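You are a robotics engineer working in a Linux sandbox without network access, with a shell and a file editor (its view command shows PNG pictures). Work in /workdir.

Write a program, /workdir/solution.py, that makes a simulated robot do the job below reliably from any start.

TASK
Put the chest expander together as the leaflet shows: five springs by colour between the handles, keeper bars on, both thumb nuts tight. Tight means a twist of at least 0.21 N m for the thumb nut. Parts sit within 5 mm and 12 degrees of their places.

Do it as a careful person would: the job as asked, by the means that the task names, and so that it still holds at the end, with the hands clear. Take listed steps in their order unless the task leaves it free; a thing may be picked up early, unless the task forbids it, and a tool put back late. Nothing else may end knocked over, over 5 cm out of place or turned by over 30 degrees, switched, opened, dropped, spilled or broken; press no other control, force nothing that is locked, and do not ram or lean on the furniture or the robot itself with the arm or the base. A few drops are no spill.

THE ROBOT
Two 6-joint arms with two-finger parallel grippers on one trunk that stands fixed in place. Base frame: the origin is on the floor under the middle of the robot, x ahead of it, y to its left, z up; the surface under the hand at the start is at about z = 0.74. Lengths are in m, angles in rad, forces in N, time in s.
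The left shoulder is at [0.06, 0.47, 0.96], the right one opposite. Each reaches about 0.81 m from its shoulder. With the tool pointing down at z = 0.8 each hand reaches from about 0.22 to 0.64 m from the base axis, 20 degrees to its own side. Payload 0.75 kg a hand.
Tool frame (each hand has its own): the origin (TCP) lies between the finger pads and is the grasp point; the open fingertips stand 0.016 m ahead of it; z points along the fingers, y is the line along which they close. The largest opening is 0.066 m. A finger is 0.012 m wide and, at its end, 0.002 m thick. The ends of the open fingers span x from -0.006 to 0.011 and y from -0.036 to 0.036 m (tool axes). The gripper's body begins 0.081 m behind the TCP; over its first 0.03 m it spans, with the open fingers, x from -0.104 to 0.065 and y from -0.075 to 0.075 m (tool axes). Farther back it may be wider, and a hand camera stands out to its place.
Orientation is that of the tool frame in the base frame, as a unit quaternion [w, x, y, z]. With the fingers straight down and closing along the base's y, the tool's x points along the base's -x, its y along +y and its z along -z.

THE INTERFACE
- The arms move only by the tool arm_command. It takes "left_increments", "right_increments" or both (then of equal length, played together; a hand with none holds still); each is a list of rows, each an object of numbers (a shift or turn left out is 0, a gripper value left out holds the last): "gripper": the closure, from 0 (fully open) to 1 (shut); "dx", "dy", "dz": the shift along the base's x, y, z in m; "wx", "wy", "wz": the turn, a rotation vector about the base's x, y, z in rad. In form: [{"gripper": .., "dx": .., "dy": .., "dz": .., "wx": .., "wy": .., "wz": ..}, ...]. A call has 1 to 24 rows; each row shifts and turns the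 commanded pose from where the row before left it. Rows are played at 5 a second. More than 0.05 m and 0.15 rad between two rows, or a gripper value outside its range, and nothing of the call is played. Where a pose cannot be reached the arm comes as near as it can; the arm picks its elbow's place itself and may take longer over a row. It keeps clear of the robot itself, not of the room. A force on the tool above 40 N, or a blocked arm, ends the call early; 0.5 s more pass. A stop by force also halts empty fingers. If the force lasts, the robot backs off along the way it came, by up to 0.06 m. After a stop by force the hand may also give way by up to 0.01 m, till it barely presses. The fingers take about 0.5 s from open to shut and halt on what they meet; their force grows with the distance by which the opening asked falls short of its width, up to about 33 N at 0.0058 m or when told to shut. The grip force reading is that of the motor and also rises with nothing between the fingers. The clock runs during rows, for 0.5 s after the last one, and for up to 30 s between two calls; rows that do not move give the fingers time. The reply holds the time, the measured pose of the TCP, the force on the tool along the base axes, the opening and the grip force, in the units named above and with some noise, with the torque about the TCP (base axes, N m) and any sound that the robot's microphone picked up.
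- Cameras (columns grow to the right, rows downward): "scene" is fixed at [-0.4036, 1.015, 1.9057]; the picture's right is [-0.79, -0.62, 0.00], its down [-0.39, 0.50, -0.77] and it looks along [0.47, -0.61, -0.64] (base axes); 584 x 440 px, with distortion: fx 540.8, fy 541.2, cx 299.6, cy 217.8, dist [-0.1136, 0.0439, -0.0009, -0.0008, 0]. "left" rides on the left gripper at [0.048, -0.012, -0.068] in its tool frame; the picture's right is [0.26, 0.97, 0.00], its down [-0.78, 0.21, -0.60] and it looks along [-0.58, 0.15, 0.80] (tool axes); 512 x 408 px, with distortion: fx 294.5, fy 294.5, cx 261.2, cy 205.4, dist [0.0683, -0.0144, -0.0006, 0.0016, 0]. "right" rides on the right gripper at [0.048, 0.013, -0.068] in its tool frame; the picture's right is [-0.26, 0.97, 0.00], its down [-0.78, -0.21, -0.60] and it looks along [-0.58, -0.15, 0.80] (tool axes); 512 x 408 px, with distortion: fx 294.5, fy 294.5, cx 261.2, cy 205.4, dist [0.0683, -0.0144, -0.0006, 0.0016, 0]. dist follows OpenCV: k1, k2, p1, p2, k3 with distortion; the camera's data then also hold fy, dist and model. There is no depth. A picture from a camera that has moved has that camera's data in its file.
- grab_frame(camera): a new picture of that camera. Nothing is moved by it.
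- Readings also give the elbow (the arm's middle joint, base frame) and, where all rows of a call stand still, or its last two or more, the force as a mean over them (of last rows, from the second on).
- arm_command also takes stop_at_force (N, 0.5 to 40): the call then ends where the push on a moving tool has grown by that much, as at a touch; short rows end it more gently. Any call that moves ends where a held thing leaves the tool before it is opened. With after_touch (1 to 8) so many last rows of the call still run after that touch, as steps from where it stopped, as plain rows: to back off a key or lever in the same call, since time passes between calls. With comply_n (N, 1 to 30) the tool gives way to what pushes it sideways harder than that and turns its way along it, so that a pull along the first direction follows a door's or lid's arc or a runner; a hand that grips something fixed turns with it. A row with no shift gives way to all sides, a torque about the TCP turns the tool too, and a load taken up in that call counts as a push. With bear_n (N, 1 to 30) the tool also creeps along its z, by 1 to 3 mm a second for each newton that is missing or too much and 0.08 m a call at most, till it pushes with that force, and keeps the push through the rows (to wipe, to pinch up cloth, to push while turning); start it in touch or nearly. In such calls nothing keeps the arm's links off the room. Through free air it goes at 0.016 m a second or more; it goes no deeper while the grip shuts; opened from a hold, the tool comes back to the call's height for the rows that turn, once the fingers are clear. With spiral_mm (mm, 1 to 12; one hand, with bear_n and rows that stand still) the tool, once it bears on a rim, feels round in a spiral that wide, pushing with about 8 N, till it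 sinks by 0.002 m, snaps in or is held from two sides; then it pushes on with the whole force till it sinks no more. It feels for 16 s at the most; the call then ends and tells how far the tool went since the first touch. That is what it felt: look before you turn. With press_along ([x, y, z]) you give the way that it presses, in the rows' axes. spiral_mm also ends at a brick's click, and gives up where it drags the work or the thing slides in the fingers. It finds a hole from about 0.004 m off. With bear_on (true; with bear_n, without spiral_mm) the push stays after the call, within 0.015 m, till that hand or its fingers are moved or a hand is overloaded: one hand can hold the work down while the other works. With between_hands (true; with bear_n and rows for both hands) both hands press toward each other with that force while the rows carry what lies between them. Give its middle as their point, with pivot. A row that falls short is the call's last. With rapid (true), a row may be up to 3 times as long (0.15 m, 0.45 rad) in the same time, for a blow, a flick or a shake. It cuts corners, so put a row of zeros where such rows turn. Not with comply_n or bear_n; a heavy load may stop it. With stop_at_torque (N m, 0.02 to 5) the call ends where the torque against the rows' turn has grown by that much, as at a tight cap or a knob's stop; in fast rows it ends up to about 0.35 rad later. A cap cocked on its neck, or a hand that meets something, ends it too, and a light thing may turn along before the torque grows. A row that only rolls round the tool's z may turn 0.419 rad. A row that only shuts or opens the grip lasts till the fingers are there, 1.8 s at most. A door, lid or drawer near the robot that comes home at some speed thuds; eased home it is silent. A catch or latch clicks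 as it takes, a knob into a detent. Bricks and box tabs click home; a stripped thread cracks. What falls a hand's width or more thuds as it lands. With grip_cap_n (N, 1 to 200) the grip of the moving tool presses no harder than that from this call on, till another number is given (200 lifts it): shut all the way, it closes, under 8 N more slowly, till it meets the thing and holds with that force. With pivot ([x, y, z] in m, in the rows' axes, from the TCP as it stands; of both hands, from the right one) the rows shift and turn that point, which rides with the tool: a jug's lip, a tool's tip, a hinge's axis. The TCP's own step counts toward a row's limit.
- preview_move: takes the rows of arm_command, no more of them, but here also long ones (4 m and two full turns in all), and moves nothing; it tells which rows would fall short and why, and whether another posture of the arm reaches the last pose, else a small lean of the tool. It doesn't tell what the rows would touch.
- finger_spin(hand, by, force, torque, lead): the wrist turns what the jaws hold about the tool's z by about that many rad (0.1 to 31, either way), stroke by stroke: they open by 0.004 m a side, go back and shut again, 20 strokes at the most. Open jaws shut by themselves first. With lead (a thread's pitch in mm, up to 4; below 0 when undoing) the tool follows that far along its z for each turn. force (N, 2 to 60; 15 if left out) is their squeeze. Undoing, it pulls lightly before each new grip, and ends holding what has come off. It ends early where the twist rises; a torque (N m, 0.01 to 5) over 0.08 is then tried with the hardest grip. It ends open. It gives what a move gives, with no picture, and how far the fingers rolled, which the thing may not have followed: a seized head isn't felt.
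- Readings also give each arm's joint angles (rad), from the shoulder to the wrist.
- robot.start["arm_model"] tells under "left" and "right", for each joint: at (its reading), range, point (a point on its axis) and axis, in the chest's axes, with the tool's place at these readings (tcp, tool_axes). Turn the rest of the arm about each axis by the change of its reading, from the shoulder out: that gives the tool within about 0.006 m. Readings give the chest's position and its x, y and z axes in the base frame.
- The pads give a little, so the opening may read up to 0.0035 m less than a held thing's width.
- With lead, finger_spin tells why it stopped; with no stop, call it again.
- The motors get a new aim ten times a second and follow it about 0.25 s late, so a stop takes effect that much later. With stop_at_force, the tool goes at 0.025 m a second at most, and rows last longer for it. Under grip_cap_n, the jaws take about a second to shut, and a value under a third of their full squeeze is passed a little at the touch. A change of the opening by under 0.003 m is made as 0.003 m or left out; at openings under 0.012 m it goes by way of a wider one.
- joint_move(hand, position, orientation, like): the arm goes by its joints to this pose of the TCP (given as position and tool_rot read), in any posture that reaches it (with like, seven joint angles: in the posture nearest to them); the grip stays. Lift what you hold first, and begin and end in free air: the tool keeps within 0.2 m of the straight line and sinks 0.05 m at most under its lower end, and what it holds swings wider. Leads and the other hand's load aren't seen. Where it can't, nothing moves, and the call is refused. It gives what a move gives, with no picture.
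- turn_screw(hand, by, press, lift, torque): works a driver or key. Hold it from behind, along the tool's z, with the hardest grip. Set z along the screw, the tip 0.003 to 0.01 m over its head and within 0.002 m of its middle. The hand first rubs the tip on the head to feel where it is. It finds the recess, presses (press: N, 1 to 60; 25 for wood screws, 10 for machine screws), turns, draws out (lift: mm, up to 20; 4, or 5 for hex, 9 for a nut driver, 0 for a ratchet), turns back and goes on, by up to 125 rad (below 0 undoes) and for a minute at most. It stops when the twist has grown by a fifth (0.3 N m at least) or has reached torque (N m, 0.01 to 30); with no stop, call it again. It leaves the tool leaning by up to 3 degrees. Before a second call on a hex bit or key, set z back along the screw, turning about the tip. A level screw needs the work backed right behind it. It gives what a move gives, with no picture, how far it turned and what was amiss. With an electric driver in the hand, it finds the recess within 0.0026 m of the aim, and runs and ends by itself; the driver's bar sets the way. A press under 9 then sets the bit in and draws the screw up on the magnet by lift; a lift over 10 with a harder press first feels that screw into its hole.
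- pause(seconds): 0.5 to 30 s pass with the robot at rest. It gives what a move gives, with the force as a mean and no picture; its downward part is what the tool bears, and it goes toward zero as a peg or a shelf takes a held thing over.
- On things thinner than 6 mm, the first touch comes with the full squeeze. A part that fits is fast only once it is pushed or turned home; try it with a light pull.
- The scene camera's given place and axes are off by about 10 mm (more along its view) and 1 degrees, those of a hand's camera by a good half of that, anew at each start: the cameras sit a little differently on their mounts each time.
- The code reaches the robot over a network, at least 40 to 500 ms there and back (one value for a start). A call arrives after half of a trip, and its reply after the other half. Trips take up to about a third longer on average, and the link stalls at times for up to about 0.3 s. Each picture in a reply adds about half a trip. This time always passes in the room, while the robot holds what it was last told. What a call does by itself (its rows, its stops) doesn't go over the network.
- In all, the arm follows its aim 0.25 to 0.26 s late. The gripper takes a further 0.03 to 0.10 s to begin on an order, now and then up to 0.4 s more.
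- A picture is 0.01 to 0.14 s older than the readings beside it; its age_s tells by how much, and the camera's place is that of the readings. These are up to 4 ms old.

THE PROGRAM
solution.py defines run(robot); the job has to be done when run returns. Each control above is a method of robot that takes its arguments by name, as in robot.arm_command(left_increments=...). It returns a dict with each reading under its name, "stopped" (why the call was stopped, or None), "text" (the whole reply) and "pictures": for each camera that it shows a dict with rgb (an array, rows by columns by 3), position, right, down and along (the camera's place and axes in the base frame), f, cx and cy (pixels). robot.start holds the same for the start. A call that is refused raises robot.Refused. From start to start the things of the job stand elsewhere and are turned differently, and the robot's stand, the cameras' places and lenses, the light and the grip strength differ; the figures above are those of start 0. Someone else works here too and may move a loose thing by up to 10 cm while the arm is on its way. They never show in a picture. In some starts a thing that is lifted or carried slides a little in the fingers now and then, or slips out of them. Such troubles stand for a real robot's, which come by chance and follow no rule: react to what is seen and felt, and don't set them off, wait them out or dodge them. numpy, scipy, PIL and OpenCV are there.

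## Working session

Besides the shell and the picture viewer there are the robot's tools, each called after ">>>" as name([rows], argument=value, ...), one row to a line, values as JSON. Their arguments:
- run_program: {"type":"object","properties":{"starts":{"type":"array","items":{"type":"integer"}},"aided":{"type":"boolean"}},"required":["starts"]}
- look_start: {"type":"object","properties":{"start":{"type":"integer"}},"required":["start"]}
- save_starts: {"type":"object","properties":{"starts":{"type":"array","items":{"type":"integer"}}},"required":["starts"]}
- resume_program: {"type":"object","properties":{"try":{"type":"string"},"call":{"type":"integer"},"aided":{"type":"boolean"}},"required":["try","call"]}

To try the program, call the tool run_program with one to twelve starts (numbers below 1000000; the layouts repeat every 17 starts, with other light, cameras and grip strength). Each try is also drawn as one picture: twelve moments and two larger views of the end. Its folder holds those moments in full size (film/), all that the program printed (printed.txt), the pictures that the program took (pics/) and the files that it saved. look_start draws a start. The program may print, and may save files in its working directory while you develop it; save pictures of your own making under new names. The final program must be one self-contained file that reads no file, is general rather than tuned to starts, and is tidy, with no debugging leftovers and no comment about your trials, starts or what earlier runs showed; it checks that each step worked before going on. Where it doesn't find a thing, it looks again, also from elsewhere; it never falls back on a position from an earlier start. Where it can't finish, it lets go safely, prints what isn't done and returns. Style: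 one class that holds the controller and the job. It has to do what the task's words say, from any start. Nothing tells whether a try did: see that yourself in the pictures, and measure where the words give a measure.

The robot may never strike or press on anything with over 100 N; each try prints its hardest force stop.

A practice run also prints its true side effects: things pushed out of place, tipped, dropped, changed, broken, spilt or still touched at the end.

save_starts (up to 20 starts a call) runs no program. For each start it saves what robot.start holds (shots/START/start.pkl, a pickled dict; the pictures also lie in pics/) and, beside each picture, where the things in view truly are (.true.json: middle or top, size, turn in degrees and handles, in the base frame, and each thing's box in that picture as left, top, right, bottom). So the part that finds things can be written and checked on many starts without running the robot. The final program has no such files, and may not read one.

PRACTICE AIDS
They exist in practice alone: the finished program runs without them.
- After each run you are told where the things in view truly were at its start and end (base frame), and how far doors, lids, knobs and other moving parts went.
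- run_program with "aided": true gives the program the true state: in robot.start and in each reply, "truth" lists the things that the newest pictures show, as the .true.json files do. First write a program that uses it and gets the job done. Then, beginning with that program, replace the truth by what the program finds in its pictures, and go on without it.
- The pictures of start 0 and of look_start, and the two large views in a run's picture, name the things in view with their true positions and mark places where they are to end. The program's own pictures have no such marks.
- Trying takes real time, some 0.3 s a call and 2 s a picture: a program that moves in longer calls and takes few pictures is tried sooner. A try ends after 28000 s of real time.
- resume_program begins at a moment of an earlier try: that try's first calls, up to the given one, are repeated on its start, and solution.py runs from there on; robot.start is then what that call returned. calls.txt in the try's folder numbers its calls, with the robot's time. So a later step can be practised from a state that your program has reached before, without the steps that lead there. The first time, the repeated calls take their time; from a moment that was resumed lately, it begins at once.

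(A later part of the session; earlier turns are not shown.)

```bash
cd /workdir; cat src/a_geom.py
```

```text
"""Assembles the chest expander: two handles, five springs, two keeper bars, two thumb nuts.

The hand cameras fit edge models of the parts. One Kalman filter holds the poses of all parts
together with the errors of both arms, so every picture also calibrates the arm that took it.
Lengths are in metres and angles in radians; the part drawings are in millimetres.
"""
import itertools
from collections import Counter
from functools import partial
from types import SimpleNamespace

import cv2
import numpy as np
from scipy.spatial import ConvexHull
from scipy.spatial.transform import Rotation

TABLE = 0.74                        # height of the table top
BOARD = 0.008                       # thickness of the two boards
JOINTS = [0, 1, 3, 4, 5, 6]         # the readings that belong to real joints
SENSES = 8                          # edge directions that are told apart
HUES = {"orange": (28, 7), "yellow": (47, 10), "blue": (218, 18), "red": (2, 11)}       # and their spread, in degrees
TINTS = list(HUES) + ["dark", "steel", "pale"]
TIP = np.array([0.004, 0, 0.016])   # the middle between the fingertips in the tool frame
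EYES = np.array([(-0.12, 0, 0), (0.12, 0, 0)])          # of a spring
HOLES = np.array([(0, -0.03, 0), (0, 0.03, 0)])         # points that steer a keeper bar
WHOLE = SimpleNamespace(low=np.array([-0.218, -0.072, 0]), high=np.array([0.218, 0.072, 0]))     # the expander
MAP_CORNER, MAP_SIZE, MAP_PITCH = np.array([0.1, -0.9]), (200, 450), 0.004     # the map of the table


# ---------------------------------------------------------------------------------- geometry

def turn(vector):
    return Rotation.from_rotvec(vector).as_matrix()


def frame(position=(0, 0, 0), rotation=(0, 0, 0)):
    """A 4 x 4 pose from a position and a rotation vector or matrix."""
    pose = np.eye(4)
    pose[:3, :3] = rotation if np.ndim(rotation) == 2 else turn(np.array(rotation, float))
    pose[:3, 3] = position
    return pose


def flat(x, y, z, yaw=0.0):
    return frame((x, y, z), (0, 0, yaw))


def inverse(pose):
    return frame(-pose[:3, :3].T @ pose[:3, 3], pose[:3, :3].T)


def carry(pose, points):
    return np.asarray(points) @ pose[:3, :3].T + pose[:3, 3]


def step(six):
    return frame(six[:3], six[3:])


def twist(pose):
    return np.r_[pose[:3, 3], Rotation.from_matrix(pose[:3, :3]).as_rotvec()]


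def adjoint(pose):
    """Carries a small twist (shift, turn) out of the given frame."""
    rotation = pose[:3, :3]
    return np.block([[rotation, np.cross(pose[:3, 3], rotation.T).T], [np.zeros((3, 3)), rotation]])


def yaw_of(pose):
    return np.arctan2(pose[1, 0], pose[0, 0])


def wrap(angle, period=2 * np.pi):
    return (angle + period / 2) % period - period / 2


def spread(*sigmas):
    return np.diag(np.square(sigmas))


# ------------------------------------------------------------------------------- part models

def box(xs, ys, zs, bevel=0.0):
    ranges = np.array([xs, ys, zs], float)
    inner = ranges + [bevel, -bevel]
    return np.array([corner for k in range(3) for corner in itertools.product(
        *[ranges[i] if i == k else inner[i] for i in range(3)])])


def lathe(axis, centre, profile, sides=24):
    """Rings about a coordinate axis, given as (place along it, radius)."""
    angle = np.arange(sides) * 2 * np.pi / sides
    rings = [np.c_[np.full(sides, at), radius * np.cos(angle), radius * np.sin(angle)] for at, radius in profile]
    return np.roll(np.vstack(rings), axis, axis=1) + centre


def shape(solids, rims=(), tints=(), length=None, spacing=1.5, crease=60, period=np.pi):
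    """Samples the edges of convex solids and the rims of holes. Tints are coloured spots on top;
    the period is the turn after which the thing looks alike, 0 for a round one."""
    edges, planes = [], []
    for corners in solids:
        corners = np.unique(corners, axis=0) * 1e-3
        hull = ConvexHull(corners)
        normals = hull.equations[:, :3]
        planes.append(np.unique(hull.equations.round(6), axis=0))
        for i, k in np.argwhere(hull.neighbors > np.arange(len(normals))[:, None]):
            first, second = normals[i], normals[hull.neighbors[i, k]]
            if first @ second < 0.9998:
                edges.append((*corners[np.delete(hull.simplices[i], k)], first, second, first + second,
                              first @ second < np.cos(np.radians(crease))))
    for ring in rims:
        ring, up = ring * 1e-3, np.cross(ring[1] - ring[0], ring[2] - ring[1])
        edges += [(a, b, up, up, ring.mean(0) - a, True) for a, b in zip(ring, np.roll(ring, 1, axis=0))]
    samples = []
    for a, b, *rest in edges:
        count = max(1, round(np.linalg.norm(b - a) * 1e3 / spacing))
        samples += [(a + (b - a) * (k + 0.5) / count, (b - a) / count, *rest) for k in range(count)]
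    points, runs, first, second, outward, sharp = map(np.array, zip(*samples))
    weights = np.ones(len(points))
    if length is not None:
        weights[np.abs(runs[:, length]) < 0.95 * np.linalg.norm(runs, axis=1)] = 2.5
    spots = [(*spot, TINTS.index(tint)) for tint, places in tints for spot in places]
    spots = np.array(spots, float).reshape(-1, 4)
    return SimpleNamespace(points=points, runs=runs, first=first, second=second, outward=outward, sharp=sharp,
                           weights=weights, trust=weights, planes=planes, period=period, angle=0, low=points.min(0),
                           high=points.max(0), spots=spots[:, :3] * 1e-3, tints=spots[:, 3].astype(int))


def handle_shape(barred=False):
    """Origin under the stud, x toward the springs, y along the bar; with or without its keeper bar."""
    solids = [box((-11.6, 11.6), (-71.7, 71.7), (0, 10), 0.8),
              lathe(1, (-85.15, 0, 13.25), [(-60.9, 10.5), (-35, 12.55), (0, 12.87), (35, 12.55), (60.9, 10.5)]),
              lathe(2, (0, 0, 0), [(10, 2.9), (32, 2.9), (33, 2.1)], 16)]
    if barred:
        solids.append(box((-10, 10), (-70, 70), (12.5, 21.5)))
    else:
        solids += [lathe(2, (0, y, 0), [(10, 2.6), (20.3, 2.6), (21.8, 1.7)], 16) for y in (-56, -28, 28, 56)]
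    holes = [lathe(2, (0, y, 0), [(21.5, 3.32)], 16) for y in (-56, -28, 28, 56) if barred]
    for side in (1, -1):
        solids.append(lathe(1, (-85.15, 0, 13.25), [(side * 60.9, 12.73), (side * 71, 12.73)]))
        solids.append(np.array([(x, side * y, z) for y in (61.4, 70.6)
                                for x, z in ((-10.6, 0.5), (-10.6, 9.67), (-77, 22.35), (-77, 1))]))
    dark = [(-7, y, 10.1) for y in range(-60, 61, 20)] + [(x, y, 9 - x / 5) for x in (-30, -60) for y in (-66, 66)]
    steel = [(x, y, 21.5) for x in (-5, 5) for y in range(-42, 43, 28) if barred]
    orange = [(-85, y, 26.2) for y in range(-50, 51, 10)]
    model = shape(solids, holes, [("orange", orange), ("dark", dark), ("steel", steel)], period=2 * np.pi)
    if barred:
        model.trust = np.where((model.points[:, 2] > 0.012) & (model.points[:, 0] > -0.0102), 0.15, 1)     # it has play
    return model


def spring_shape(colour):
    """Origin in the middle, x along the spring, the eyes level."""
    solids, rims = [lathe(0, (0, 0, 0), [(-35, 7.5), (35, 7.5)])], []
    for end in (1, -1):
        solids += [lathe(0, (0, 0, 0), [(end * 35, 6.43), (end * 96.35, 6.43), (end * 103.4, 2.6)]),
                   lathe(2, (end * 120, 0, 0), [(-1.25, 8), (1.25, 8)]),
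                   box(sorted((end * 103.4, end * 112.6)), (-3.1, 3.1), (-1.25, 1.25))]
        rims.append(lathe(2, (end * 120, 0, 0), [(1.25, 4.2)], 16))
    model = shape(solids, rims, [(colour, [(x, 0, 7.5) for x in range(-30, 31, 6)])], length=0)
    x, y, z = np.abs(model.points.T) * 1e3
    model.weights[(x > 35.1) & (x < 103.5)] = 0.15                          # the ribbed coils have no clear outline
    model.weights[(x > 103.5) & (model.points[:, 2] < 1e-3)] = 0            # only the eyes' upper faces stand out
    model.weights[(x > 103.3) & (x < 113) & (y < 3)] = 0                    # no seams where the solids meet
    model.weights[(x > 34.9) & (x < 35.1) & (np.hypot(y, z) < 7)] = 0
    return model


def keeper_shape(on_side):
    """Origin under the middle, y along the bar, which lies flat or stands on its narrow side."""
    if on_side:
        x, z, rims = 4.5, 20, [lathe(0, (0, 0, 10), [(side * 4.5, 3.32)], 16)[::side] for side in (1, -1)]
    else:
        x, z, rims = 10, 9, [lathe(2, (0, 0, 0), [(9, 3.32)], 16)]
    holes = [rim + (0, y, 0) for rim in rims for y in range(-56, 57, 28)]
    steel = [(side * x / 2, y, z) for side in (1, -1) for y in range(-42, 43, 28)]
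    model = shape([box((-x, x), (-70, 70), (0, z))], holes, [("steel", steel)], length=1)
    if on_side:                                                             # its sides mirror the table
        _, y, z = np.abs(model.points.T) * 1e3
        model.angle, model.weights = np.pi / 2, np.select([z < 0.1, (z > 19.9) & (y > 69.9)], [0.05, 6], 1)
        model.trust = model.weights
    return model


def nut_shape(angle):
    """A nut that rests with its top tipped so far toward x. Origin on the ground under the middle of its disc."""
    def rings(profile, sides):
        return lathe(2, (0, 0, -10), profile, sides) @ turn((0, angle, 0)).T

    solids = [rings([(3.5, 7.5), (5, 13.64), (14.8, 13.64)], 36), rings([(0, 7.5), (3.5, 7.5)], 24)]
    middle = np.array([0, 0, -np.vstack(solids)[:, 2].min()])
    holes = [rings([(14.8, 2.96)], 16) + middle, rings([(0, 2.96)], 16)[::-1] + middle]
    face = rings([(14.8, 9) if angle < 1 else (4.2, 10.6) if angle > 2 else (10, 13.64)], 8)
    model = shape([solid + middle for solid in solids], holes, [("yellow", face[face[:, 2] > 0.1] + middle)],
                  period=2 * np.pi * (np.sin(angle) > 0.1))
    model.angle, model.middle = angle, middle[2]
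    radius = np.linalg.norm(np.cross(model.points * 1e3 - middle, (np.sin(angle), 0, np.cos(angle))), axis=1)
    model.weights = np.select([radius < 4, radius < 13], [5, 0.3], 1)       # its hole tells which way up it is
    return model


def board_shape(tint, rails):
    """Origin under the middle, x along the long side."""
    bare = [(x, y, 8) for x in (-80, -40, 0, 40, 80) for y in (-63, -21, 21, 63)]
    if not rails:
        bare = [(x, y, 8) for x in (-138, -70, 0, 70, 138) for y in (-98, 0, 98) if abs(x) > 100 or y]
    solids = [box((-145, 145), (-105, 105), (0, 8))] + [box((x - 6, x + 6), (-99, 99), (7, 18)) for x in rails]
    model = shape(solids, tints=[(tint, bare)], spacing=3)
    model.weights *= np.isin(np.round(model.points[:, 2] * 1e3, 2), (8, 18))        # only the upper edges stand out
    return model


def finger_solids(width):
    """The tapering ends of both fingers in the tool frame."""
    section = [(8.87, 0, 1.7, 16), (-1.12, 0, 1.7, 16), (16.3, 3.83, 18.7, -22), (-28.7, 7.66, 35.7, -60)]
    return [np.array([(x, side * (width * 500 + y), z) for x, *ys, z in section for y in ys]) for side in (1, -1)]


def finger_shape(width):
    """Only the outline that stands out against the background, and the hollow in each finger's inner face."""
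    def mirrored(points):
        return [np.array([(x, side * (width * 500 + y), z) for x, y, z in points[::side]]) for side in (1, -1)]

    dark = np.vstack(mirrored([(4, 0, 12), (12, 4, 0), (-4, 1, 4)]))
    hollows = mirrored([(2.7, 1.8, -2.1), (-12.9, 6.1, -45), (11.2, 6.1, -45)])
    model = shape(finger_solids(width), hollows, [("dark", dark)], crease=179)
    x, y, z = model.points.T
    inner = (x < -0.002) & (np.abs(y) < width / 2 + 0.006)
    model.weights *= (z > -0.016) | (inner | model.sharp) & (z > -0.04)
    model.trust = model.weights * np.where(model.sharp, 0.2, 1)             # in dim light the hollows hardly show
    return model


def hand_shape(width):
    """All of a gripper that may hide something."""
    sections = ((-14, 16, 3.5, 19, -19), (-22, 29, 5, 27, -33), (-30, 34, 7, 34, -50), (-40, 34, 9, 42, -80))
    roots = [np.array([(x, side * (width * 500 + y), z) for *xy, z in sections for x in xy[:2] for y in xy[2:]])
             for side in (1, -1)]
    return shape(finger_solids(width) + roots + [box((-104, 65), (-75, 75), (-200, -81))], spacing=50)


def grown(model, margin):
    """The model's bounds with a margin."""
    return SimpleNamespace(low=model.low - margin, high=model.high + margin)


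def hidden(model, eye, points, grow=-1.5e-4):
    """Which points the model hides from the eye; all in the model's frame."""
    hit = np.zeros(len(points), bool)
    for planes in model.planes:
        room = grow - planes[:, :3] @ eye - planes[:, 3]
        rate = (points - eye) @ planes[:, :3].T
        share = room / np.where(np.abs(rate) < 1e-12, 1e-12, rate)
        hit |= np.where(rate < 0, share, 0).max(1) < np.minimum(np.where(rate >= 0, share, 1).min(1), 1)
    return hit


def outline(model, eye):
    """The samples on the silhouette and on the creases that face the eye."""
    sight = eye - model.points
    first, second = (model.first * sight).sum(1) > 0, (model.second * sight).sum(1) > 0
    return np.flatnonzero(((first != second) | (first & model.sharp)) & (model.weights > 0))


# ---------------------------------------------------------------------------------- pictures

def white_balance(image):
    """The gain for each colour that makes the picture's greyish parts, mostly the table, a middle grey."""
    value = image.max(2)
    grey = (np.ptp(image, axis=2) < 0.3 * value) & (value > 0.45 * np.percentile(value, 70))
    return 125 / np.median(image[grey], axis=0)


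def prepare(image, valid, gains):
    """The gradients of a balanced picture and its cues: one map for each edge direction and each tint."""
    smooth = cv2.GaussianBlur(image, (0, 0), 0.7)
    gx, gy = cv2.Scharr(smooth, -1, 1, 0) / 32, cv2.Scharr(smooth, -1, 0, 1) / 32
    xx, xy, yy = (np.einsum("ijk,ijk->ij", a, b) for a, b in ((gx, gx), (gx, gy), (gy, gy)))
    energy = xx + yy + 1e-6
    grain = float(np.sqrt(np.median(energy[valid]))) if valid.any() else 1.0
    strength = energy / (energy + (5 + 2 * grain) ** 2)
    cos, sin = (xx - yy) / energy, 2 * xy / energy
    cues = [strength * np.maximum(cos * float(np.cos(a)) + sin * float(np.sin(a)), 0) ** 2
            for a in np.arange(SENSES) * 2 * np.pi / SENSES]
    hue, saturation, value = cv2.split(cv2.cvtColor(smooth.clip(0) / 255, cv2.COLOR_RGB2HSV))
    raw_hue, _, exposure = cv2.split(cv2.cvtColor(smooth.clip(0) / gains, cv2.COLOR_RGB2HSV))
    glare = np.clip((exposure - 220) / 18, 0, 1)            # an overexposed colour is paler and needs no balancing
    hue = hue + glare * wrap(raw_hue - hue, 360)
    vivid = np.clip((saturation - 0.38) / 0.1 + 2 * glare, 0, 1) * np.clip((value - 0.08) / 0.1, 0, 1)
    cues += [vivid * np.exp(-0.5 * (wrap(hue - middle, 360) / (width * (1 + glare))) ** 2) for middle, width in HUES.values()]
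    cues += [np.clip(margin / 0.1, 0, 1) for margin in (
        0.47 - value, np.minimum(value - 0.25, 0.5 - saturation), np.minimum(value - 0.48, 0.45 - saturation))]
    return SimpleNamespace(image=image, valid=valid, gx=gx, gy=gy, grain=grain, cues=np.array(cues), blurred={})


def blurred_cues(view, sigma):
    """The cues, widened so that a near miss still scores; what is out of sight counts little."""
    if sigma not in view.blurred:
        maps = np.array([cv2.GaussianBlur(cue, (0, 0), sigma) for cue in view.cues * view.valid])
        maps[:SENSES] = np.minimum(maps[:SENSES] * max(1.0, 0.7 * sigma), 1)
        maps[:, ~view.valid] = 0.25
        view.blurred[sigma] = maps
    return view.blurred[sigma]


def project(view, points):
    return points[..., :2] / np.maximum(points[..., 2:], 1e-3) * view.lens[0, 0] + view.lens[:2, 2]


def pixels(view, points):
    """Rows and columns of points in the camera's frame, kept within the picture."""
    places = np.rint(project(view, points)).astype(int).clip(0, np.array(view.valid.shape[::-1]) - 1)
    return places[..., 1], places[..., 0]


def image_edges(view, model, pose, chosen):
    """Camera points, pixel places, pixel normals and pixel lengths of the chosen samples."""
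    points = carry(pose, model.points[chosen])
    places = project(view, points)
    runs = project(view, points + model.runs[chosen] @ pose[:3, :3].T) - places
    lengths = np.linalg.norm(runs, axis=1) + 1e-9
    return points, places, np.c_[-runs[:, 1], runs[:, 0]] / lengths[:, None], lengths


def sense_of(normals):
    return np.rint(np.arctan2(normals[:, 1], normals[:, 0]) / np.pi * SENSES).astype(int) % SENSES


def edge_rates(view, pose, points, normals):
    """Pixels that each edge moves along its normal for a small twist of the model."""
    depth = points[:, 2]
    rates = np.c_[normals, -(normals * points[:, :2]).sum(1) / depth] * (view.lens[0, 0] / depth)[:, None]
    rates = rates @ pose[:3, :3]
    return np.c_[rates, np.cross(carry(inverse(pose), points), rates)]


def nearest_edges(view, places, normals, reach):
    """Offset and strength of the likeliest edge along each normal."""
    along = np.arange(-reach - 1, reach + 1.01, 0.5)
    grid = (places[:, None] + along[None, :, None] * normals[:, None]).astype(np.float32)
    gx, gy = (cv2.remap(g, grid[..., 0], grid[..., 1], cv2.INTER_CUBIC) for g in (view.gx, view.gy))
    nx, ny = normals.T[:, :, None, None]
    across, aside = np.linalg.norm(gx * nx + gy * ny, axis=2), np.linalg.norm(gy * nx - gx * ny, axis=2)
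    before, here, after = across[:, :-2], across[:, 1:-1], across[:, 2:]
    peak = (here >= before) & (here > after) & (here > 1.5 * aside[:, 1:-1]) & (here > 1 + 1.5 * view.grain)
    offsets = along[1:-1] + 0.25 * (before - after) / np.minimum(before - 2 * here + after, -1e-6)
    strengths = peak * here / (here + 8)
    best = (strengths * np.exp(-0.5 * np.minimum(offsets / (0.6 * reach), 30) ** 2)).argmax(1)
    rows = np.arange(len(places))
    return np.where(peak[rows, best], offsets[rows, best], 0), strengths[rows, best]


def search(view, model, pose, doubt, chosen, spots, random):
    """The pose near the expected one that best matches the cues, by sampling ever more narrowly."""
    points, _, normals, lengths = image_edges(view, model, pose, chosen)
    rates = edge_rates(view, pose, points, normals)
    blur = np.sqrt(np.mean(((rates @ doubt) * rates).sum(1)))
    if blur < 0.8:
        return pose
    share = lengths * model.weights[chosen]
    picked = np.searchsorted(np.cumsum(share) / share.sum(), (np.arange(120) + 0.5) / 120)
    probes = np.vstack([model.points[chosen[picked]], model.spots[spots]]).astype(np.float32)
    layers = np.r_[sense_of(normals[picked]), SENSES + model.tints[spots]]
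    weights = np.r_[np.full(120, 1 / 120), np.full(len(spots), 0.4 / max(len(model.spots), 1))]
    values, axes = np.linalg.eigh(doubt)
    root = axes * np.sqrt(values.clip(0))
    count = int(np.clip(150 * blur, 300, 2500))
    best, scale = np.zeros((1, 6)), 1.2
    while blur * scale > 0.6:
        tries = np.vstack([best, best[random.integers(len(best), size=count)] + scale * random.normal(size=(count, 6))])
        moves = tries @ root.T
        rotations = (pose[:3, :3] @ turn(moves[:, 3:])).astype(np.float32)
        moved = probes @ rotations.transpose(0, 2, 1) + carry(pose, moves[:, :3]).astype(np.float32)[:, None]
        cues = blurred_cues(view, 1 if blur * scale < 4 else 2.5 if blur * scale < 12 else 5)
        scores = cues[(layers, *pixels(view, moved))] @ weights - 0.004 * np.square(tries).sum(1)
        best, scale = tries[np.argsort(-scores)[:max(6, count // 40)]], scale * 0.6
    return pose @ step(root @ best[0])


def refine(view, model, pose, expected, doubt, chosen):
    """Fits the samples to the nearest edges. Gives the pose, what the picture tells of it, and the support."""
    prior = np.zeros((7, 7))
    prior[:6, :6], prior[6, 6] = np.linalg.inv(doubt + 1e-12 * np.eye(6)), 1 / 0.3 ** 2
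    swell = 0.0
    for reach in (4, 3, 3, 2, 2, 1.5, 1.5):
        points, places, normals, lengths = image_edges(view, model, pose, chosen)
        rates = edge_rates(view, pose, points, normals)
        rates = np.c_[rates, np.sign((rates[:, :3] * model.outward[chosen]).sum(1))]
        offsets, strengths = nearest_edges(view, places + swell * rates[:, 6:] * normals, normals, reach)
        weights = strengths * np.minimum(lengths / 3, 1) * np.minimum(model.trust[chosen], 1)
        weights /= (1 + (offsets / (0.5 * reach)) ** 2) ** 2 * 0.5 ** 2
        info, pull = rates.T @ (rates * weights[:, None]), rates.T @ (weights * offsets)
        change = np.linalg.solve(info + prior, pull + prior @ np.r_[twist(inverse(pose) @ expected), -swell])
        pose, swell, pull = pose @ step(change[:6]), swell + change[6], pull - info @ change
    # All outlines may look a little too wide or too narrow; that freedom is taken out of the result.
    link = info[:6, 6] / (info[6, 6] + prior[6, 6])
    pull = pull[:6] - link * (pull[6] - prior[6, 6] * swell)
    info = info[:6, :6] - np.outer(link, info[6, :6])
    middle = np.average(points, axis=0, weights=lengths)
    lever = adjoint(frame(carry(inverse(pose), middle)))
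    floor = lever @ spread(*[1e-4 + 5e-4 * middle[2]] * 3, *[0.002] * 3) @ lever.T
    soften = np.linalg.inv(np.eye(6) + info @ floor)
    near = np.maximum(1.0, 3.5e-4 * view.lens[0, 0] / points[:, 2])
    matched = (strengths > 0) & (np.abs(offsets) < near)
    likeness, trusted = (np.average(matched, weights=lengths * w[chosen]) for w in (model.weights, model.trust))
    return SimpleNamespace(pose=pose, info=soften @ info, pull=soften @ pull, likeness=likeness, support=max(likeness, trusted))


def from_above(view, camera, height, corner, size, pitch):
    """The picture as a map of a level plane: columns along x and rows along y from the corner."""
    plane = inverse(camera) @ np.array([[pitch, 0, corner[0]], [0, pitch, corner[1]], [0, 0, height], [0, 0, 1]])
    warp = dict(M=view.lens @ plane[:3], dsize=size, flags=cv2.INTER_LINEAR | cv2.WARP_INVERSE_MAP)
    ahead = np.add.outer(np.arange(size[1]) * plane[2, 1], np.arange(size[0]) * plane[2, 0]) + plane[2, 2] > 0.02
    return cv2.warpPerspective(view.image, borderMode=cv2.BORDER_REPLICATE, **warp), \
        (cv2.warpPerspective(view.valid.astype(np.float32), **warp) > 0.99) & ahead


def match(cues, model, pitch):
    """Best score and heading of the model's top view at every place of a map of cues."""
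    chosen = outline(model, np.array([1e-3, 1e-3, 10.0]))
    chosen = chosen[~hidden(model, np.array([1e-3, 1e-3, 10.0]), model.points[chosen])]
    share = np.linalg.norm(model.runs[chosen, :2], axis=1) * model.weights[chosen]
    chosen = chosen[np.searchsorted(np.cumsum(share) / share.sum(), (np.arange(60) + 0.5) / 60)]
    probes = np.vstack([model.points[chosen], model.spots])
    weights = np.r_[np.full(60, 1 / 60), np.full(len(model.spots), 0.6 / len(model.spots))].astype(np.float32)
    pad = int(np.linalg.norm(probes, axis=1).max() / pitch) + 2
    rows, columns = cues.shape[1:]
    padded = np.pad(cues, ((0, 0), (pad, pad), (pad, pad)), constant_values=0.25)
    best, heading = np.zeros((2, rows, columns), np.float32)
    for yaw in np.arange(0, max(model.period, 0.01), np.radians(4)):
        rotation = turn((0, 0, yaw))
        runs = model.runs[chosen] @ rotation.T
        layers = np.r_[sense_of(np.c_[-runs[:, 1], runs[:, 0]]), SENSES + model.tints]
        total = np.zeros((rows, columns), np.float32)
        for layer, weight, (x, y, _) in zip(layers, weights, np.rint(probes @ rotation.T / pitch).astype(int) + pad):
            total += weight * padded[layer, y:y + rows, x:x + columns]
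        heading[total > best] = yaw
        best = np.maximum(best, total)
    return best, heading


# -------------------------------------------------------------------------------- kinematics

def chain(arm, joints):
    """The tool's pose at these joint angles, and the twist that each joint gives it."""
    pose, pivots, axes = np.eye(4), [], []
    for point, axis, rotation in zip(arm.points, arm.axes, turn(arm.axes * (joints - arm.zero)[:, None])):
        pivots.append(carry(pose, point))
        axes.append(pose[:3, :3] @ axis)
        pose = pose @ frame(point - rotation @ point, rotation)
    return pose @ arm.home, np.hstack([np.cross(pivots, axes), axes]).T


def solve(arm, goal, joints):
    """The joint angles near the given ones that put the tool at the goal, or None."""
    for _ in range(40):
        pose, twists = chain(arm, joints)
        gap, rates = twist(inverse(pose) @ goal), adjoint(inverse(pose)) @ twists
        if np.abs(gap).max() < 1e-5:
            return joints
        change = np.linalg.solve(rates.T @ rates + 1e-6 * np.eye(6), rates.T @ gap)
        joints = joints + change * min(1, 0.4 / np.abs(change).max())
        joints[2] = max(joints[2], 0.25)
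    return None


def downward(position, yaw, tilt=0.0, lean=0.0):
    """A tool pose with the fingers down and its x along the heading. They tilt toward its -x and lean sideways."""
    return flat(*position, yaw) @ frame(rotation=(np.pi + lean, 0, 0)) @ frame(rotation=(0, -tilt, 0))


def strain(arm, poses):
    """A quick measure of how hard these tool poses are for an arm, there and somewhat higher; infinite if too hard."""
    wrist = poses[..., :3, 3] - 0.2 * poses[..., :3, 2] - arm.points[1] - arm.shift
    radius = np.hypot(wrist[..., 0], wrist[..., 1])
    stretch = np.hypot(radius, np.maximum(np.abs(wrist[..., 2]), np.abs(wrist[..., 2] + 0.08)))
    roll = np.abs(wrap(np.arctan2(poses[..., 1, 0], poses[..., 0, 0]) - np.arctan2(wrist[..., 1], wrist[..., 0]) + np.pi))
    cost = np.maximum(stretch - 0.56, 0) * 8 + np.maximum(0.3 - radius, 0) * 5 + 0.02 * roll ** 2
    return np.where((stretch < 0.596) & (radius > 0.2) & (roll < 2.75), cost, np.inf)


def holds(places, leans=(0,), tilts=(0, 0.17, 0.32, 0.45, -0.17, -0.32)):
    """Tool poses in a part's frame. A place is (middle of the fingertips, heading, width, cost, is it round)."""
    found = []
    for place, tilt, lean in itertools.product(places, tilts, leans):
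        tip, yaw, width, cost, is_round = place
        tip = np.array(tip) * 1e-3 + (0, 0, 0.004 * abs(tilt) + 0.002 * abs(lean))
        found.append(SimpleNamespace(pose=downward(tip, yaw, tilt, lean) @ frame(-TIP), width=width * 1e-3,
                                     tilt=tilt, lean=lean, round=is_round,
                                     cost=cost + abs(tilt) * (1.5 if tilt < 0 else 1) + 4 * abs(lean)))
    return found


def inside(model, points, grow):
    return any(((points @ planes[:, :3].T + planes[:, 3]).max(1) < grow).any() for planes in model.planes)


def raised(pose, height):
    return frame((0, 0, height)) @ pose


class Expander:
    """The controller and the job."""

    PLAY = np.array([1.2, 1.2, 1.5, 2.0, 2.0, 2.5]) * 1e-3     # slack between a motor and its link
    BAND = np.array([5, 13, 9.5, 3, 2, 3]) * 1e-3              # first guess of how far each joint trails its aim
    SAG = np.array([0, -12, -6, 0, -6, 0]) * 1e-3               # and of how far it hangs off its aim
    OPEN = 0.066
    NUT = np.array([0.0025, 0, 0.021])                          # the foot of a nut that is turned, in the tool frame
    TWIST = 0.21                                                # N m that make a nut tight
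    STIFFNESS = 25.0                                            # of the wrist's roll, in N m for a radian
    SPARE = 0.0007                                              # the skew that tightening the second nut takes back
    CLEAR = TABLE + 0.1                                         # the TCP's least height on the way
```

```bash
cd /workdir; cat src/b_filter.py
```

```text
    def __init__(self, robot):
        self.robot, self.reply = robot, robot.start
        self.random = np.random.default_rng(0)
        self.doubt, self.site, self.undone = np.zeros((0, 0)), None, [("the whole expander", None, None)]
        self.tries = Counter()
        self.leeway, self.bent = 0.003, -0.002                   # the skew that passes, and that to hold while tightening
        self.arms = self.left, self.right = self.new_arm("left", 1), self.new_arm("right", -1)
        handle, quarter = handle_shape(), np.pi / 2
        self.bars = keeper, on_side = keeper_shape(False), keeper_shape(True)
        handle.holds = holds([((0, y, 3), yaw, 23.2, 0, False) for y in (14, -14) for yaw in (quarter, -quarter)]
                             + [((-85, 0, 9), yaw, 25.6, 0.15, True) for yaw in (quarter, -quarter)], (0, 0.15, -0.15))
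        keeper.holds = holds([((0, 0, 3), yaw, 20, 0, False) for yaw in (quarter, -quarter)],
                             (0, 0.15, -0.15, 0.28, -0.28, 0.36, -0.36))
        on_side.holds = holds([((0, 0, 10), yaw, 9, 0, False) for yaw in (quarter, -quarter)], (0, 0.15, -0.15))
        on_side.pushes = holds([((-15, 0, 14), yaw, 0, 0, False) for yaw in (quarter, -quarter)])
        self.attitudes = [nut_shape(angle) for angle in (0, 0.7, quarter, np.pi)]
        for nut in self.attitudes:
            height = max(nut.middle - 6.5, 2.5)
            nut.holds = holds([((1.5 * np.cos(yaw), 1.5 * np.sin(yaw), height), yaw, 27.2, 0, False)
                               for yaw in np.arange(0, 6, np.pi if nut.period else np.pi / 6)])
            nut.slanted, = holds([((-2, 0, max(nut.middle - 6, 1.8)), np.pi, 27.2, 0, False)], tilts=[-0.6])
        self.barred = handle_shape(barred=True)
        self.barred.holds = [hold for hold in handle.holds if hold.round]
        self.handles = [self.new_part("handle", handle, 0.004, 0.012) for _ in range(2)]
        self.springs = [self.new_part(colour + " spring", spring_shape(colour), 0.019, 0.0)
                        for colour in ("yellow", "blue", "red", "blue", "yellow")]
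        for spring in self.springs:
            spring.model.holds = holds([((end * x, 0, -3.5), (1 - end) * quarter, 12.9, cost, True)
                                        for x, cost in ((90, 0), (50, 0.4)) for end in (1, -1)],
                                       (0, 0.12, -0.12, 0.24, -0.24, 0.38, -0.38), (0, 0.17, 0.32, 0.45, -0.17))
        self.boards = [self.new_part(tint + " board", board_shape(tint, rails), 0.0, BOARD)
                       for tint, rails in (("pale", ()), ("dark", (-120, 120)))]
        self.keepers = [self.new_part("keeper bar", keeper, 0.007, 0.009) for _ in range(2)]
        self.nuts = [self.new_part("thumb nut", self.attitudes[0], 0.007, 0.013) for _ in range(2)]
        self.parts = self.boards + self.handles + [self.springs[k] for k in (2, 1, 3, 0, 4)] + self.keepers + self.nuts

    # ------------------------------------------------------------------------------ the filter

    def new_state(self, sigmas):
        first = len(self.doubt)
        self.doubt = np.pad(self.doubt, (0, len(sigmas)))
        self.doubt[first:, first:] = spread(*sigmas)
        return slice(first, first + len(sigmas))

    def new_arm(self, name, side):
        start = self.robot.start
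        model, picture = start["arm_model"][name], start["pictures"][name]
        chest = frame(start["chest position"], np.transpose(start["chest axes"]))
        axes = np.array(model["axis"])[JOINTS] @ chest[:3, :3].T
        arm = SimpleNamespace(
            name=name, side=side, zero=np.array(model["at"])[JOINTS], limits=np.array(model["range"])[JOINTS],
            points=carry(chest, np.array(model["point"])[JOINTS]), axes=axes / np.linalg.norm(axes, axis=1)[:, None],
            home=chest @ step(twist(frame(model["tcp"], np.transpose(model["tool_axes"])))),
            joints=np.array(start[name + "_joint angles"])[JOINTS], width=start[name + "_grip_width"],
            offsets=np.zeros(6), play=np.zeros(6), shift=np.zeros(3), band=self.BAND, bias=self.SAG,
            gains=None, calibrated=False, part=None, shut=False, adrift=True, down=False, tight=False, drag=None,
            at_offsets=self.new_state([0.04] * 6), at_play=self.new_state(self.PLAY),
            at_shift=self.new_state([0.004] * 3), at_mount=self.new_state([0.005] * 3 + [0.008] * 3))
        arm.aim = arm.joints + self.SAG
        camera = frame(picture["position"], np.transpose([picture[axis] for axis in ("right", "down", "along")]))
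        arm.mount = inverse(chain(arm, arm.joints)[0]) @ step(twist(camera))
        arm.lens = np.array([[picture["f"], 0, picture["cx"]], [0, picture["f"], picture["cy"]], [0, 0, 1]])
        true_lens = arm.lens + np.diag([0, picture["fy"] - picture["f"], 0])
        arm.grid = cv2.initUndistortRectifyMap(true_lens, np.array(picture["dist"], float), None, arm.lens,
                                               picture["rgb"].shape[1::-1], cv2.CV_32FC1)
        return arm

    def new_part(self, name, model, height, rim):
        """height: its usual place over the table; rim: that of its outline over its own origin."""
        return SimpleNamespace(at=self.new_state([0.0] * 6), name=name, kind=name.split()[-1], model=model,
                               height=height, rim=rim, home=None, pose=None, holder=None, missing=False)

    def tool(self, arm):
        """Where the tool truly is."""
        return frame(arm.shift) @ chain(arm, arm.joints + arm.offsets + arm.play)[0]

    def tool_rates(self, arm):
        rates = np.zeros((6, len(self.doubt)))
        twists = adjoint(frame(arm.shift)) @ chain(arm, arm.joints + arm.offsets + arm.play)[1]
        rates[:, arm.at_offsets], rates[:, arm.at_play], rates[:3, arm.at_shift] = twists, twists, np.eye(3)
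        return rates

    def camera(self, arm):
        return self.tool(arm) @ arm.mount

    def place(self, part):
        """Where a part is in the room; part.pose is in the tool's frame while a hand holds it."""
        return self.tool(part.holder) @ part.pose if part.holder else part.pose

    def place_rates(self, part):
        rates = self.tool_rates(part.holder) if part.holder else np.zeros((6, len(self.doubt)))
        if part.at:
            rates[:, part.at] = adjoint(self.place(part))
        return rates

    def in_camera(self, arm, part):
        """The part's pose in an arm's camera, and how that changes with the state."""
        camera, place, rates = self.camera(arm), self.place(part), self.tool_rates(arm)
        rates[:, arm.at_mount] = adjoint(camera)
        return inverse(camera) @ place, adjoint(inverse(place)) @ (self.place_rates(part) - rates)

    def correct(self, change):
        for arm in self.arms:
            arm.offsets, arm.play = arm.offsets + change[arm.at_offsets], arm.play + change[arm.at_play]
            arm.shift, arm.mount = arm.shift + change[arm.at_shift], arm.mount @ step(change[arm.at_mount])
        for part in self.parts:
            if part.pose is not None:
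                part.pose = part.pose @ step(change[part.at] * (1, 1, 1, 1, 1, part.model.period > 0))

    def fuse(self, expect, measured, info, pull=0.0):
        """Updates the filter with a measured pose; expect() gives the filter's own idea of it, with rates."""
        total = np.zeros(len(self.doubt))
        for _ in range(3):
            expected, rates = expect()
            gain = self.doubt @ rates.T @ np.linalg.inv(np.eye(6) + info @ rates @ self.doubt @ rates.T)
            change = gain @ (info @ (twist(inverse(expected) @ measured) + rates @ total) + pull)
            self.correct(change - total)
            total = change
        self.doubt = self.doubt - gain @ info @ rates @ self.doubt
        self.doubt = (self.doubt + self.doubt.T) / 2

    def absorb(self, reply):
        """Takes in the readings of a reply. A joint that has moved has a new slack."""
        self.reply = reply
        for arm in self.arms:
            joints = np.array(reply[arm.name + "_joint angles"])[JOINTS]
            travel = np.abs(joints - arm.joints)
            arm.joints, arm.width = joints, reply[arm.name + "_grip_width"]
            kept = np.exp(-travel / 0.03)
            arm.play = arm.play * kept
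            self.doubt[arm.at_play] *= kept[:, None]
            self.doubt[:, arm.at_play] *= kept
            self.doubt[arm.at_play, arm.at_play] += np.diag((1 - kept ** 2) * self.PLAY ** 2)
            self.doubt[arm.at_offsets, arm.at_offsets] += np.eye(6) * 0.001 ** 2 * max(*travel[:5], 0.1 * travel[5])
        return reply

    @staticmethod
    def shaken(part, shift, rise):
        """The doubt of a part whose rim may have gone so far sideways and so far up or down."""
        radius = (part.model.high - part.model.low).max() / 2
        roll = min(shift * 50, 0.4) if part.kind == "spring" else rise / radius
        return spread(shift, shift, rise, roll, rise / radius, min(shift / radius, 0.4))

    @staticmethod
    def slid(part, amount):
        """The doubt of a held part that may have slid along the pads or turned between them."""
        lever = adjoint(inverse(part.pose) @ frame(TIP))
        most = [1, 0.0005, 1, 1 if part.holder.hold.round else 0.008, 1, 0.015]
        return lever @ spread(*np.minimum(amount * np.array([0.001, 0.0004, 0.001, 0.03, 0.03, 0.012]), most)) @ lever.T

    def shake(self, parts, shift, rise=0.0):
        for part in parts:
            self.doubt[part.at, part.at] += self.shaken(part, shift, rise)

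    def forget(self, part, pose, doubt=0.0):
        """Gives a part a new pose that owes nothing to what was known of it."""
        self.doubt[part.at], self.doubt[:, part.at] = 0, 0
        self.doubt[part.at, part.at], part.pose, part.holder = doubt, pose, None

    def hand_over(self, part, holder):
        """From now on the part moves with the holder's tool, or with nothing."""
        place, rates = self.place(part), self.place_rates(part)
        part.holder, part.pose = holder, inverse(self.tool(holder)) @ place if holder else place
        change = np.eye(len(self.doubt))
        change[part.at] = adjoint(inverse(place)) @ (rates - (self.tool_rates(holder) if holder else 0))
        self.doubt = change @ self.doubt @ change.T

    # ---------------------------------------------------------------------------------- seeing

    def picture(self, arm):
        """A picture of a hand's camera, taken at rest and undistorted."""
        self.call("pause", seconds=0.5)
        image = self.robot.grab_frame(camera=arm.name)["pictures"][arm.name]["rgb"].astype(np.float32)
        return cv2.remap(image, *arm.grid, cv2.INTER_CUBIC, None, cv2.BORDER_REPLICATE)

    @staticmethod
    def develop(arm, image):
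        (xs, ys), (rows, columns) = arm.grid, image.shape[:2]
        valid = (xs > 3) & (xs < columns - 4) & (ys > 2) & (ys < rows - 3)
        valid[[0, -1]], valid[:, [0, -1]] = False, False
        view = prepare(image * arm.gains, valid, arm.gains)
        view.arm, view.lens, view.fits, view.things = arm, arm.lens, {}, []
        return view

    def find_fingers(self, arm, images):
        """Learns how the camera sits on the hand. The dark fingers stand out in the brightest of several pictures."""
        arm.gains = white_balance(np.vstack(images))
        view = self.develop(arm, np.max(images, axis=0))
        fingers = SimpleNamespace(kind="fingers", model=finger_shape(arm.width), pose=np.eye(4), holder=arm, at=None)
        view.things = [(fingers.model, inverse(arm.mount))]
        fits = filter(None, [self.fit(view, fingers, 0.0) for _ in range(3)])
        fit = max(fits, key=lambda fit: fit.likeness, default=None)
        self.report("fingers", arm, len(images), fit and round(fit.support, 2))
        if fit and fit.support > 1.04 - 0.035 * len(images):
            self.fuse(lambda: self.in_camera(arm, fingers), fit.pose, fit.info, fit.pull)
            arm.calibrated = True

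    def masked(self, arm, image):
        """A developed picture without the camera's own fingers."""
        view, (rows, columns) = self.develop(arm, image), image.shape[:2]
        xs, ys = np.meshgrid(np.arange(1.5, columns, 4), np.arange(1.5, rows, 4))
        rays = np.c_[xs.ravel(), ys.ravel(), np.ones(xs.size)] @ np.linalg.inv(arm.lens).T
        hand = hand_shape(arm.width)
        hand.planes.pop()
        covered = hidden(hand, arm.mount[:3, 3], carry(arm.mount, rays), 8e-4).reshape(xs.shape)
        view.valid &= cv2.resize(covered.astype(np.float32), (columns, rows)) < 0.3
        return view

    def stage(self, view):
        """Lists everything that may hide a part, posed in the camera's frame."""
        other = self.other(view.arm)
        things = [(part.model, self.place(part)) for part in self.parts if part.pose is not None]
        back = inverse(self.camera(view.arm))
        view.things = [(model, back @ pose) for model, pose in things + [(hand_shape(other.width), self.tool(other))]]

    def other(self, arm):
        return self.right if arm is self.left else self.left

    @staticmethod
    def in_sight(view, points, things):
        """Which points of the camera's frame are in the picture and not behind one of the things."""
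        clear = (points[:, 2] > 0.02) & view.valid[pixels(view, points)]
        for model, pose in things:
            middle, radius = carry(pose, (model.low + model.high) / 2), np.linalg.norm(model.high - model.low) / 2
            nearest = points * np.clip(points @ middle / np.square(points).sum(1), 0, 1)[:, None]
            near = np.flatnonzero(clear & (np.linalg.norm(nearest - middle, axis=1) < radius + 0.005))
            if len(near):
                back = inverse(pose)
                clear[near] = ~hidden(model, back[:3, 3], carry(back, points[near]))
        return clear

    def fit(self, view, part, extra, narrow=None):
        """Looks for a part about where it is expected, with some extra doubt. None if too little of it is in sight."""
        model = part.model
        expected, rates = self.in_camera(view.arm, part)
        doubt = rates @ self.doubt @ rates.T + extra
        if narrow is not None:
            doubt = np.linalg.solve(np.eye(6) + doubt @ narrow, doubt)
        others = [(m, p) for m, p in view.things if m is not model or np.abs(p - expected).max() > 1e-6]

        def visible(pose):
            chosen = outline(model, inverse(pose)[:3, 3])
            clear = self.in_sight(view, carry(pose, np.vstack([model.points[chosen], model.spots + (0, 0, 5e-4)])),
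                                  others + [(model, pose)])
            chosen, spots = chosen[clear[:len(chosen)]], np.flatnonzero(clear[len(chosen):])
            return (chosen, spots) if image_edges(view, model, pose, chosen)[3].sum() > 50 else None

        samples = visible(expected)
        pose = samples and search(view, model, expected, doubt, *samples, self.random)
        for _ in range(2):
            samples = samples and visible(pose)
            if not samples:
                return None
            fit = refine(view, model, pose, expected, doubt, samples[0])
            pose = fit.pose
        spots = samples[1]
        cues = view.cues[(SENSES + model.tints[spots], *pixels(view, carry(pose, model.spots[spots])))]
        fit.tint = (cues.sum() + 1) / (len(cues) + 1)
        fit.share = len(samples[0]) / len(outline(model, inverse(pose)[:3, 3]))
        return fit

    def unrest(self, part):
        """Four doubts for a part: it has stayed put, or has moved a little, somewhat or much."""
        if part.holder:
            return [self.slid(part, amount) for amount in (0, 0.5, 1.5, 5)]
        return [self.shaken(part, shift, 0 if part.kind in ("handle", "board") else rise)
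                for shift, rise in ((0, 0), (0.0015, 0.0003), (0.004, 0.003), (0.015, 0.004))]

    def track(self, view, part, wanted):
        """Follows a known part into a picture. A wanted one is sought further off, too."""
        levels, best = self.unrest(part), None
        self.stage(view)
        for level in range(4 if wanted else 2):
            fit = self.fit(view, part, levels[level])
            if fit and fit.share > 0.6 and fit.support < 0.45:
                part.missing = True
            if fit and (fit.tint > 0.35 or not level) and not self.taken(view, part, fit) and (
                    not best or fit.support > best.support + 0.05):
                best = fit
            if best and best.support > (0.85 if wanted and not level else 0.78):
                break
            if level and not part.holder and (not fit or fit.share < 0.2):
                break
        if not best or best.support < (0.63 if wanted else 0.72):
            return
        expected, rates = self.in_camera(view.arm, part)
        lead = best.info @ twist(inverse(expected) @ best.pose) + best.pull

        def weigh(level):
            """The evidence for a level of unrest, and by how many deviations the fit would then move the state."""
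            doubt = rates @ self.doubt @ rates.T + levels[level]
            blend = np.eye(6) + best.info @ doubt
            pull = np.linalg.solve(blend, lead)
            return lead @ doubt @ pull / 2 - np.linalg.slogdet(blend)[1] / 2 - 3 * level, level, np.sqrt(pull @ doubt @ pull)

        _, best.level, best.surprise = max(map(weigh, range(len(levels))))
        if best.surprise < 6 and (best.level < 2 or wanted and best.support > 0.72):
            self.doubt[part.at, part.at] += levels[best.level]
            self.accept(view, part, best)
        else:
            self.report("rejected", part, wanted, best.level, round(best.surprise, 1), round(best.support, 2), round(best.share, 2))

    def accept(self, view, part, fit):
        self.fuse(lambda: self.in_camera(view.arm, part), fit.pose, fit.info, fit.pull)
        view.fits[id(part)], part.missing = fit, False

    def detect(self, view, part):
        """Seeks a part of unknown place all over the table in a picture."""
        corner, pitch = np.array([0.15, view.arm.side * 0.28 - 0.5]), 0.0015
        height = TABLE + part.height
        above = prepare(*from_above(view, self.camera(view.arm), height + part.rim, corner, (440, 668), pitch), view.arm.gains)
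        places = corner + 2 * pitch * np.stack(np.meshgrid(np.arange(220), np.arange(334)), axis=2)
        usable = above.valid[::2, ::2] & (np.minimum(*[self.distance(arm, places) for arm in self.arms]) < 0.75)
        patterns = {"nut": self.attitudes[:1], "bar": self.bars[:1 if self.site is None else 2]}.get(part.kind, [part.model])
        guesses = []
        for pattern in patterns:
            scores, headings = match(blurred_cues(above, 2.5)[:, ::2, ::2], pattern, 2 * pitch)
            peaks = np.nonzero((scores == cv2.dilate(scores, np.ones((9, 9)))) & usable & (scores > 0.7))
            for cell in sorted(zip(*peaks), key=lambda cell: -scores[cell])[:6]:
                pose = flat(*places[cell], height, headings[cell])
                guesses += [(*guess, scores[cell]) for guess in self.ways_up(part, pattern, pose)]
        if self.stud_awaits(part):
            guesses.append((self.attitudes[0], raised(self.seat(part), 0.003), 3))
        self.identify(view, part, guesses)

    def stud_awaits(self, part):
        """Whether this is a nut whose keeper bar is on."""
        return part in self.nuts and self.keepers[self.nuts.index(part)] not in self.parts

    def is_over_stud(self, part, pose):
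        return self.stud_awaits(part) and np.linalg.norm((pose - self.seat(part))[:2, 3]) < 0.012

    def ways_up(self, part, pattern, pose):
        """The models and poses that a part at this place may have: once the work has begun, a nut may have tumbled."""
        if part not in self.nuts or self.site is None:
            return [(pattern, pose)]
        return [(model, pose @ flat(0, 0, 0, yaw)) for model in self.attitudes
                for yaw in np.arange(0, max(model.period, 0.1), np.pi / 4)]

    def identify(self, view, part, guesses):
        """Gives a part the best of some guesses (model, pose, head start), or no place if none fits the picture."""
        height, roll, pitch = {"board": (0.0003, 0.001, 0.001), "spring": (0.005, 0.4, 0.025),
                               "nut": (0.01, 0.025, 0.025)}.get(part.kind, (0.005, 0.025, 0.025))
        if self.site is not None and part.kind in ("bar", "spring", "handle"):       # it may lie across something
            height, roll, pitch = 0.007, max(roll, 0.05), 0.05
        found, model, doubt = [], part.model, spread(0.2, 0.2, height, roll, pitch, 1.0)
        support, share = (0.82, 0.75) if part.kind == "bar" else (0.68, 0.5)        # a plain bar is easily mistaken
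        view.fits.pop(id(part), None)
        for part.model, pose, lead in guesses:
            self.forget(part, pose, doubt)
            self.stage(view)
            sight = carry(inverse(pose), self.camera(view.arm)[:3, 3])
            narrow = spread(0, 0, 0, 0, 0, 1 / 0.06)
            narrow[:3, :3] = (np.eye(3) - np.outer(sight, sight) / (sight @ sight)) / 0.004 ** 2
            fit = self.fit(view, part, 0.0, narrow)
            self.note(view, part, fit, lead)
            if (fit and fit.support > support and fit.tint > 0.45 and fit.share > share and not self.taken(view, part, fit)
                    and not (part.model.angle and self.is_over_stud(part, self.camera(view.arm) @ fit.pose))):
                found.append((fit.likeness + lead + 0.03 * (part.model is model), part.model, pose, fit))
        _, part.model, pose, fit = max(found, key=lambda option: option[0], default=(0, model, None, None))
        self.forget(part, pose, doubt)
        if fit:
            self.accept(view, part, fit)

    def taken(self, view, part, fit):
        """Whether another part of the same kind already lies where this one seems to be."""
        spot = carry(self.camera(view.arm), fit.pose[:3, 3])
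        return not part.holder and any(
            np.linalg.norm(other.pose[:3, 3] - spot) < 0.012 for other in self.parts
            if other is not part and other.pose is not None and not other.holder and other.kind == part.kind)

    def study(self, view, wanted=()):
        """Follows the known parts that a picture shows well, then seeks the wanted ones of unknown place."""
        eye = self.camera(view.arm)[:3, 3]
        unknown = [part for part in wanted if part.pose is None]
        for part in self.parts:
            if part.pose is not None:
                distance = np.linalg.norm(self.place(part)[:3, 3] - eye)
                if part in wanted or (eye[2] > TABLE + 0.25 if part in self.boards else distance < 0.33):
                    self.track(view, part, part in wanted)
        for part in wanted:
            fit = view.fits.get(id(part))
            if part in unknown:
                self.detect(view, part)
            elif part in self.nuts and fit and self.seems_tumbled(part, fit):
                self.identify(view, part, [(*guess, 0) for guess in self.ways_up(part, part.model, self.level(part.pose))])
        return all(id(part) in view.fits for part in wanted[:1])

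    def seems_tumbled(self, nut, fit):
        """Whether a near and slanting view shows a loose nut that is not clearly upright."""
        sight = inverse(fit.pose)[:3, 3]
        if self.site is None or nut.holder or not sight[2] / 0.98 < np.linalg.norm(sight) < 0.25:
            return False
        return (fit.likeness < 0.75 or nut.model.angle > 0) and not self.is_over_stud(nut, nut.pose)

    def note(self, *args):
        pass
```

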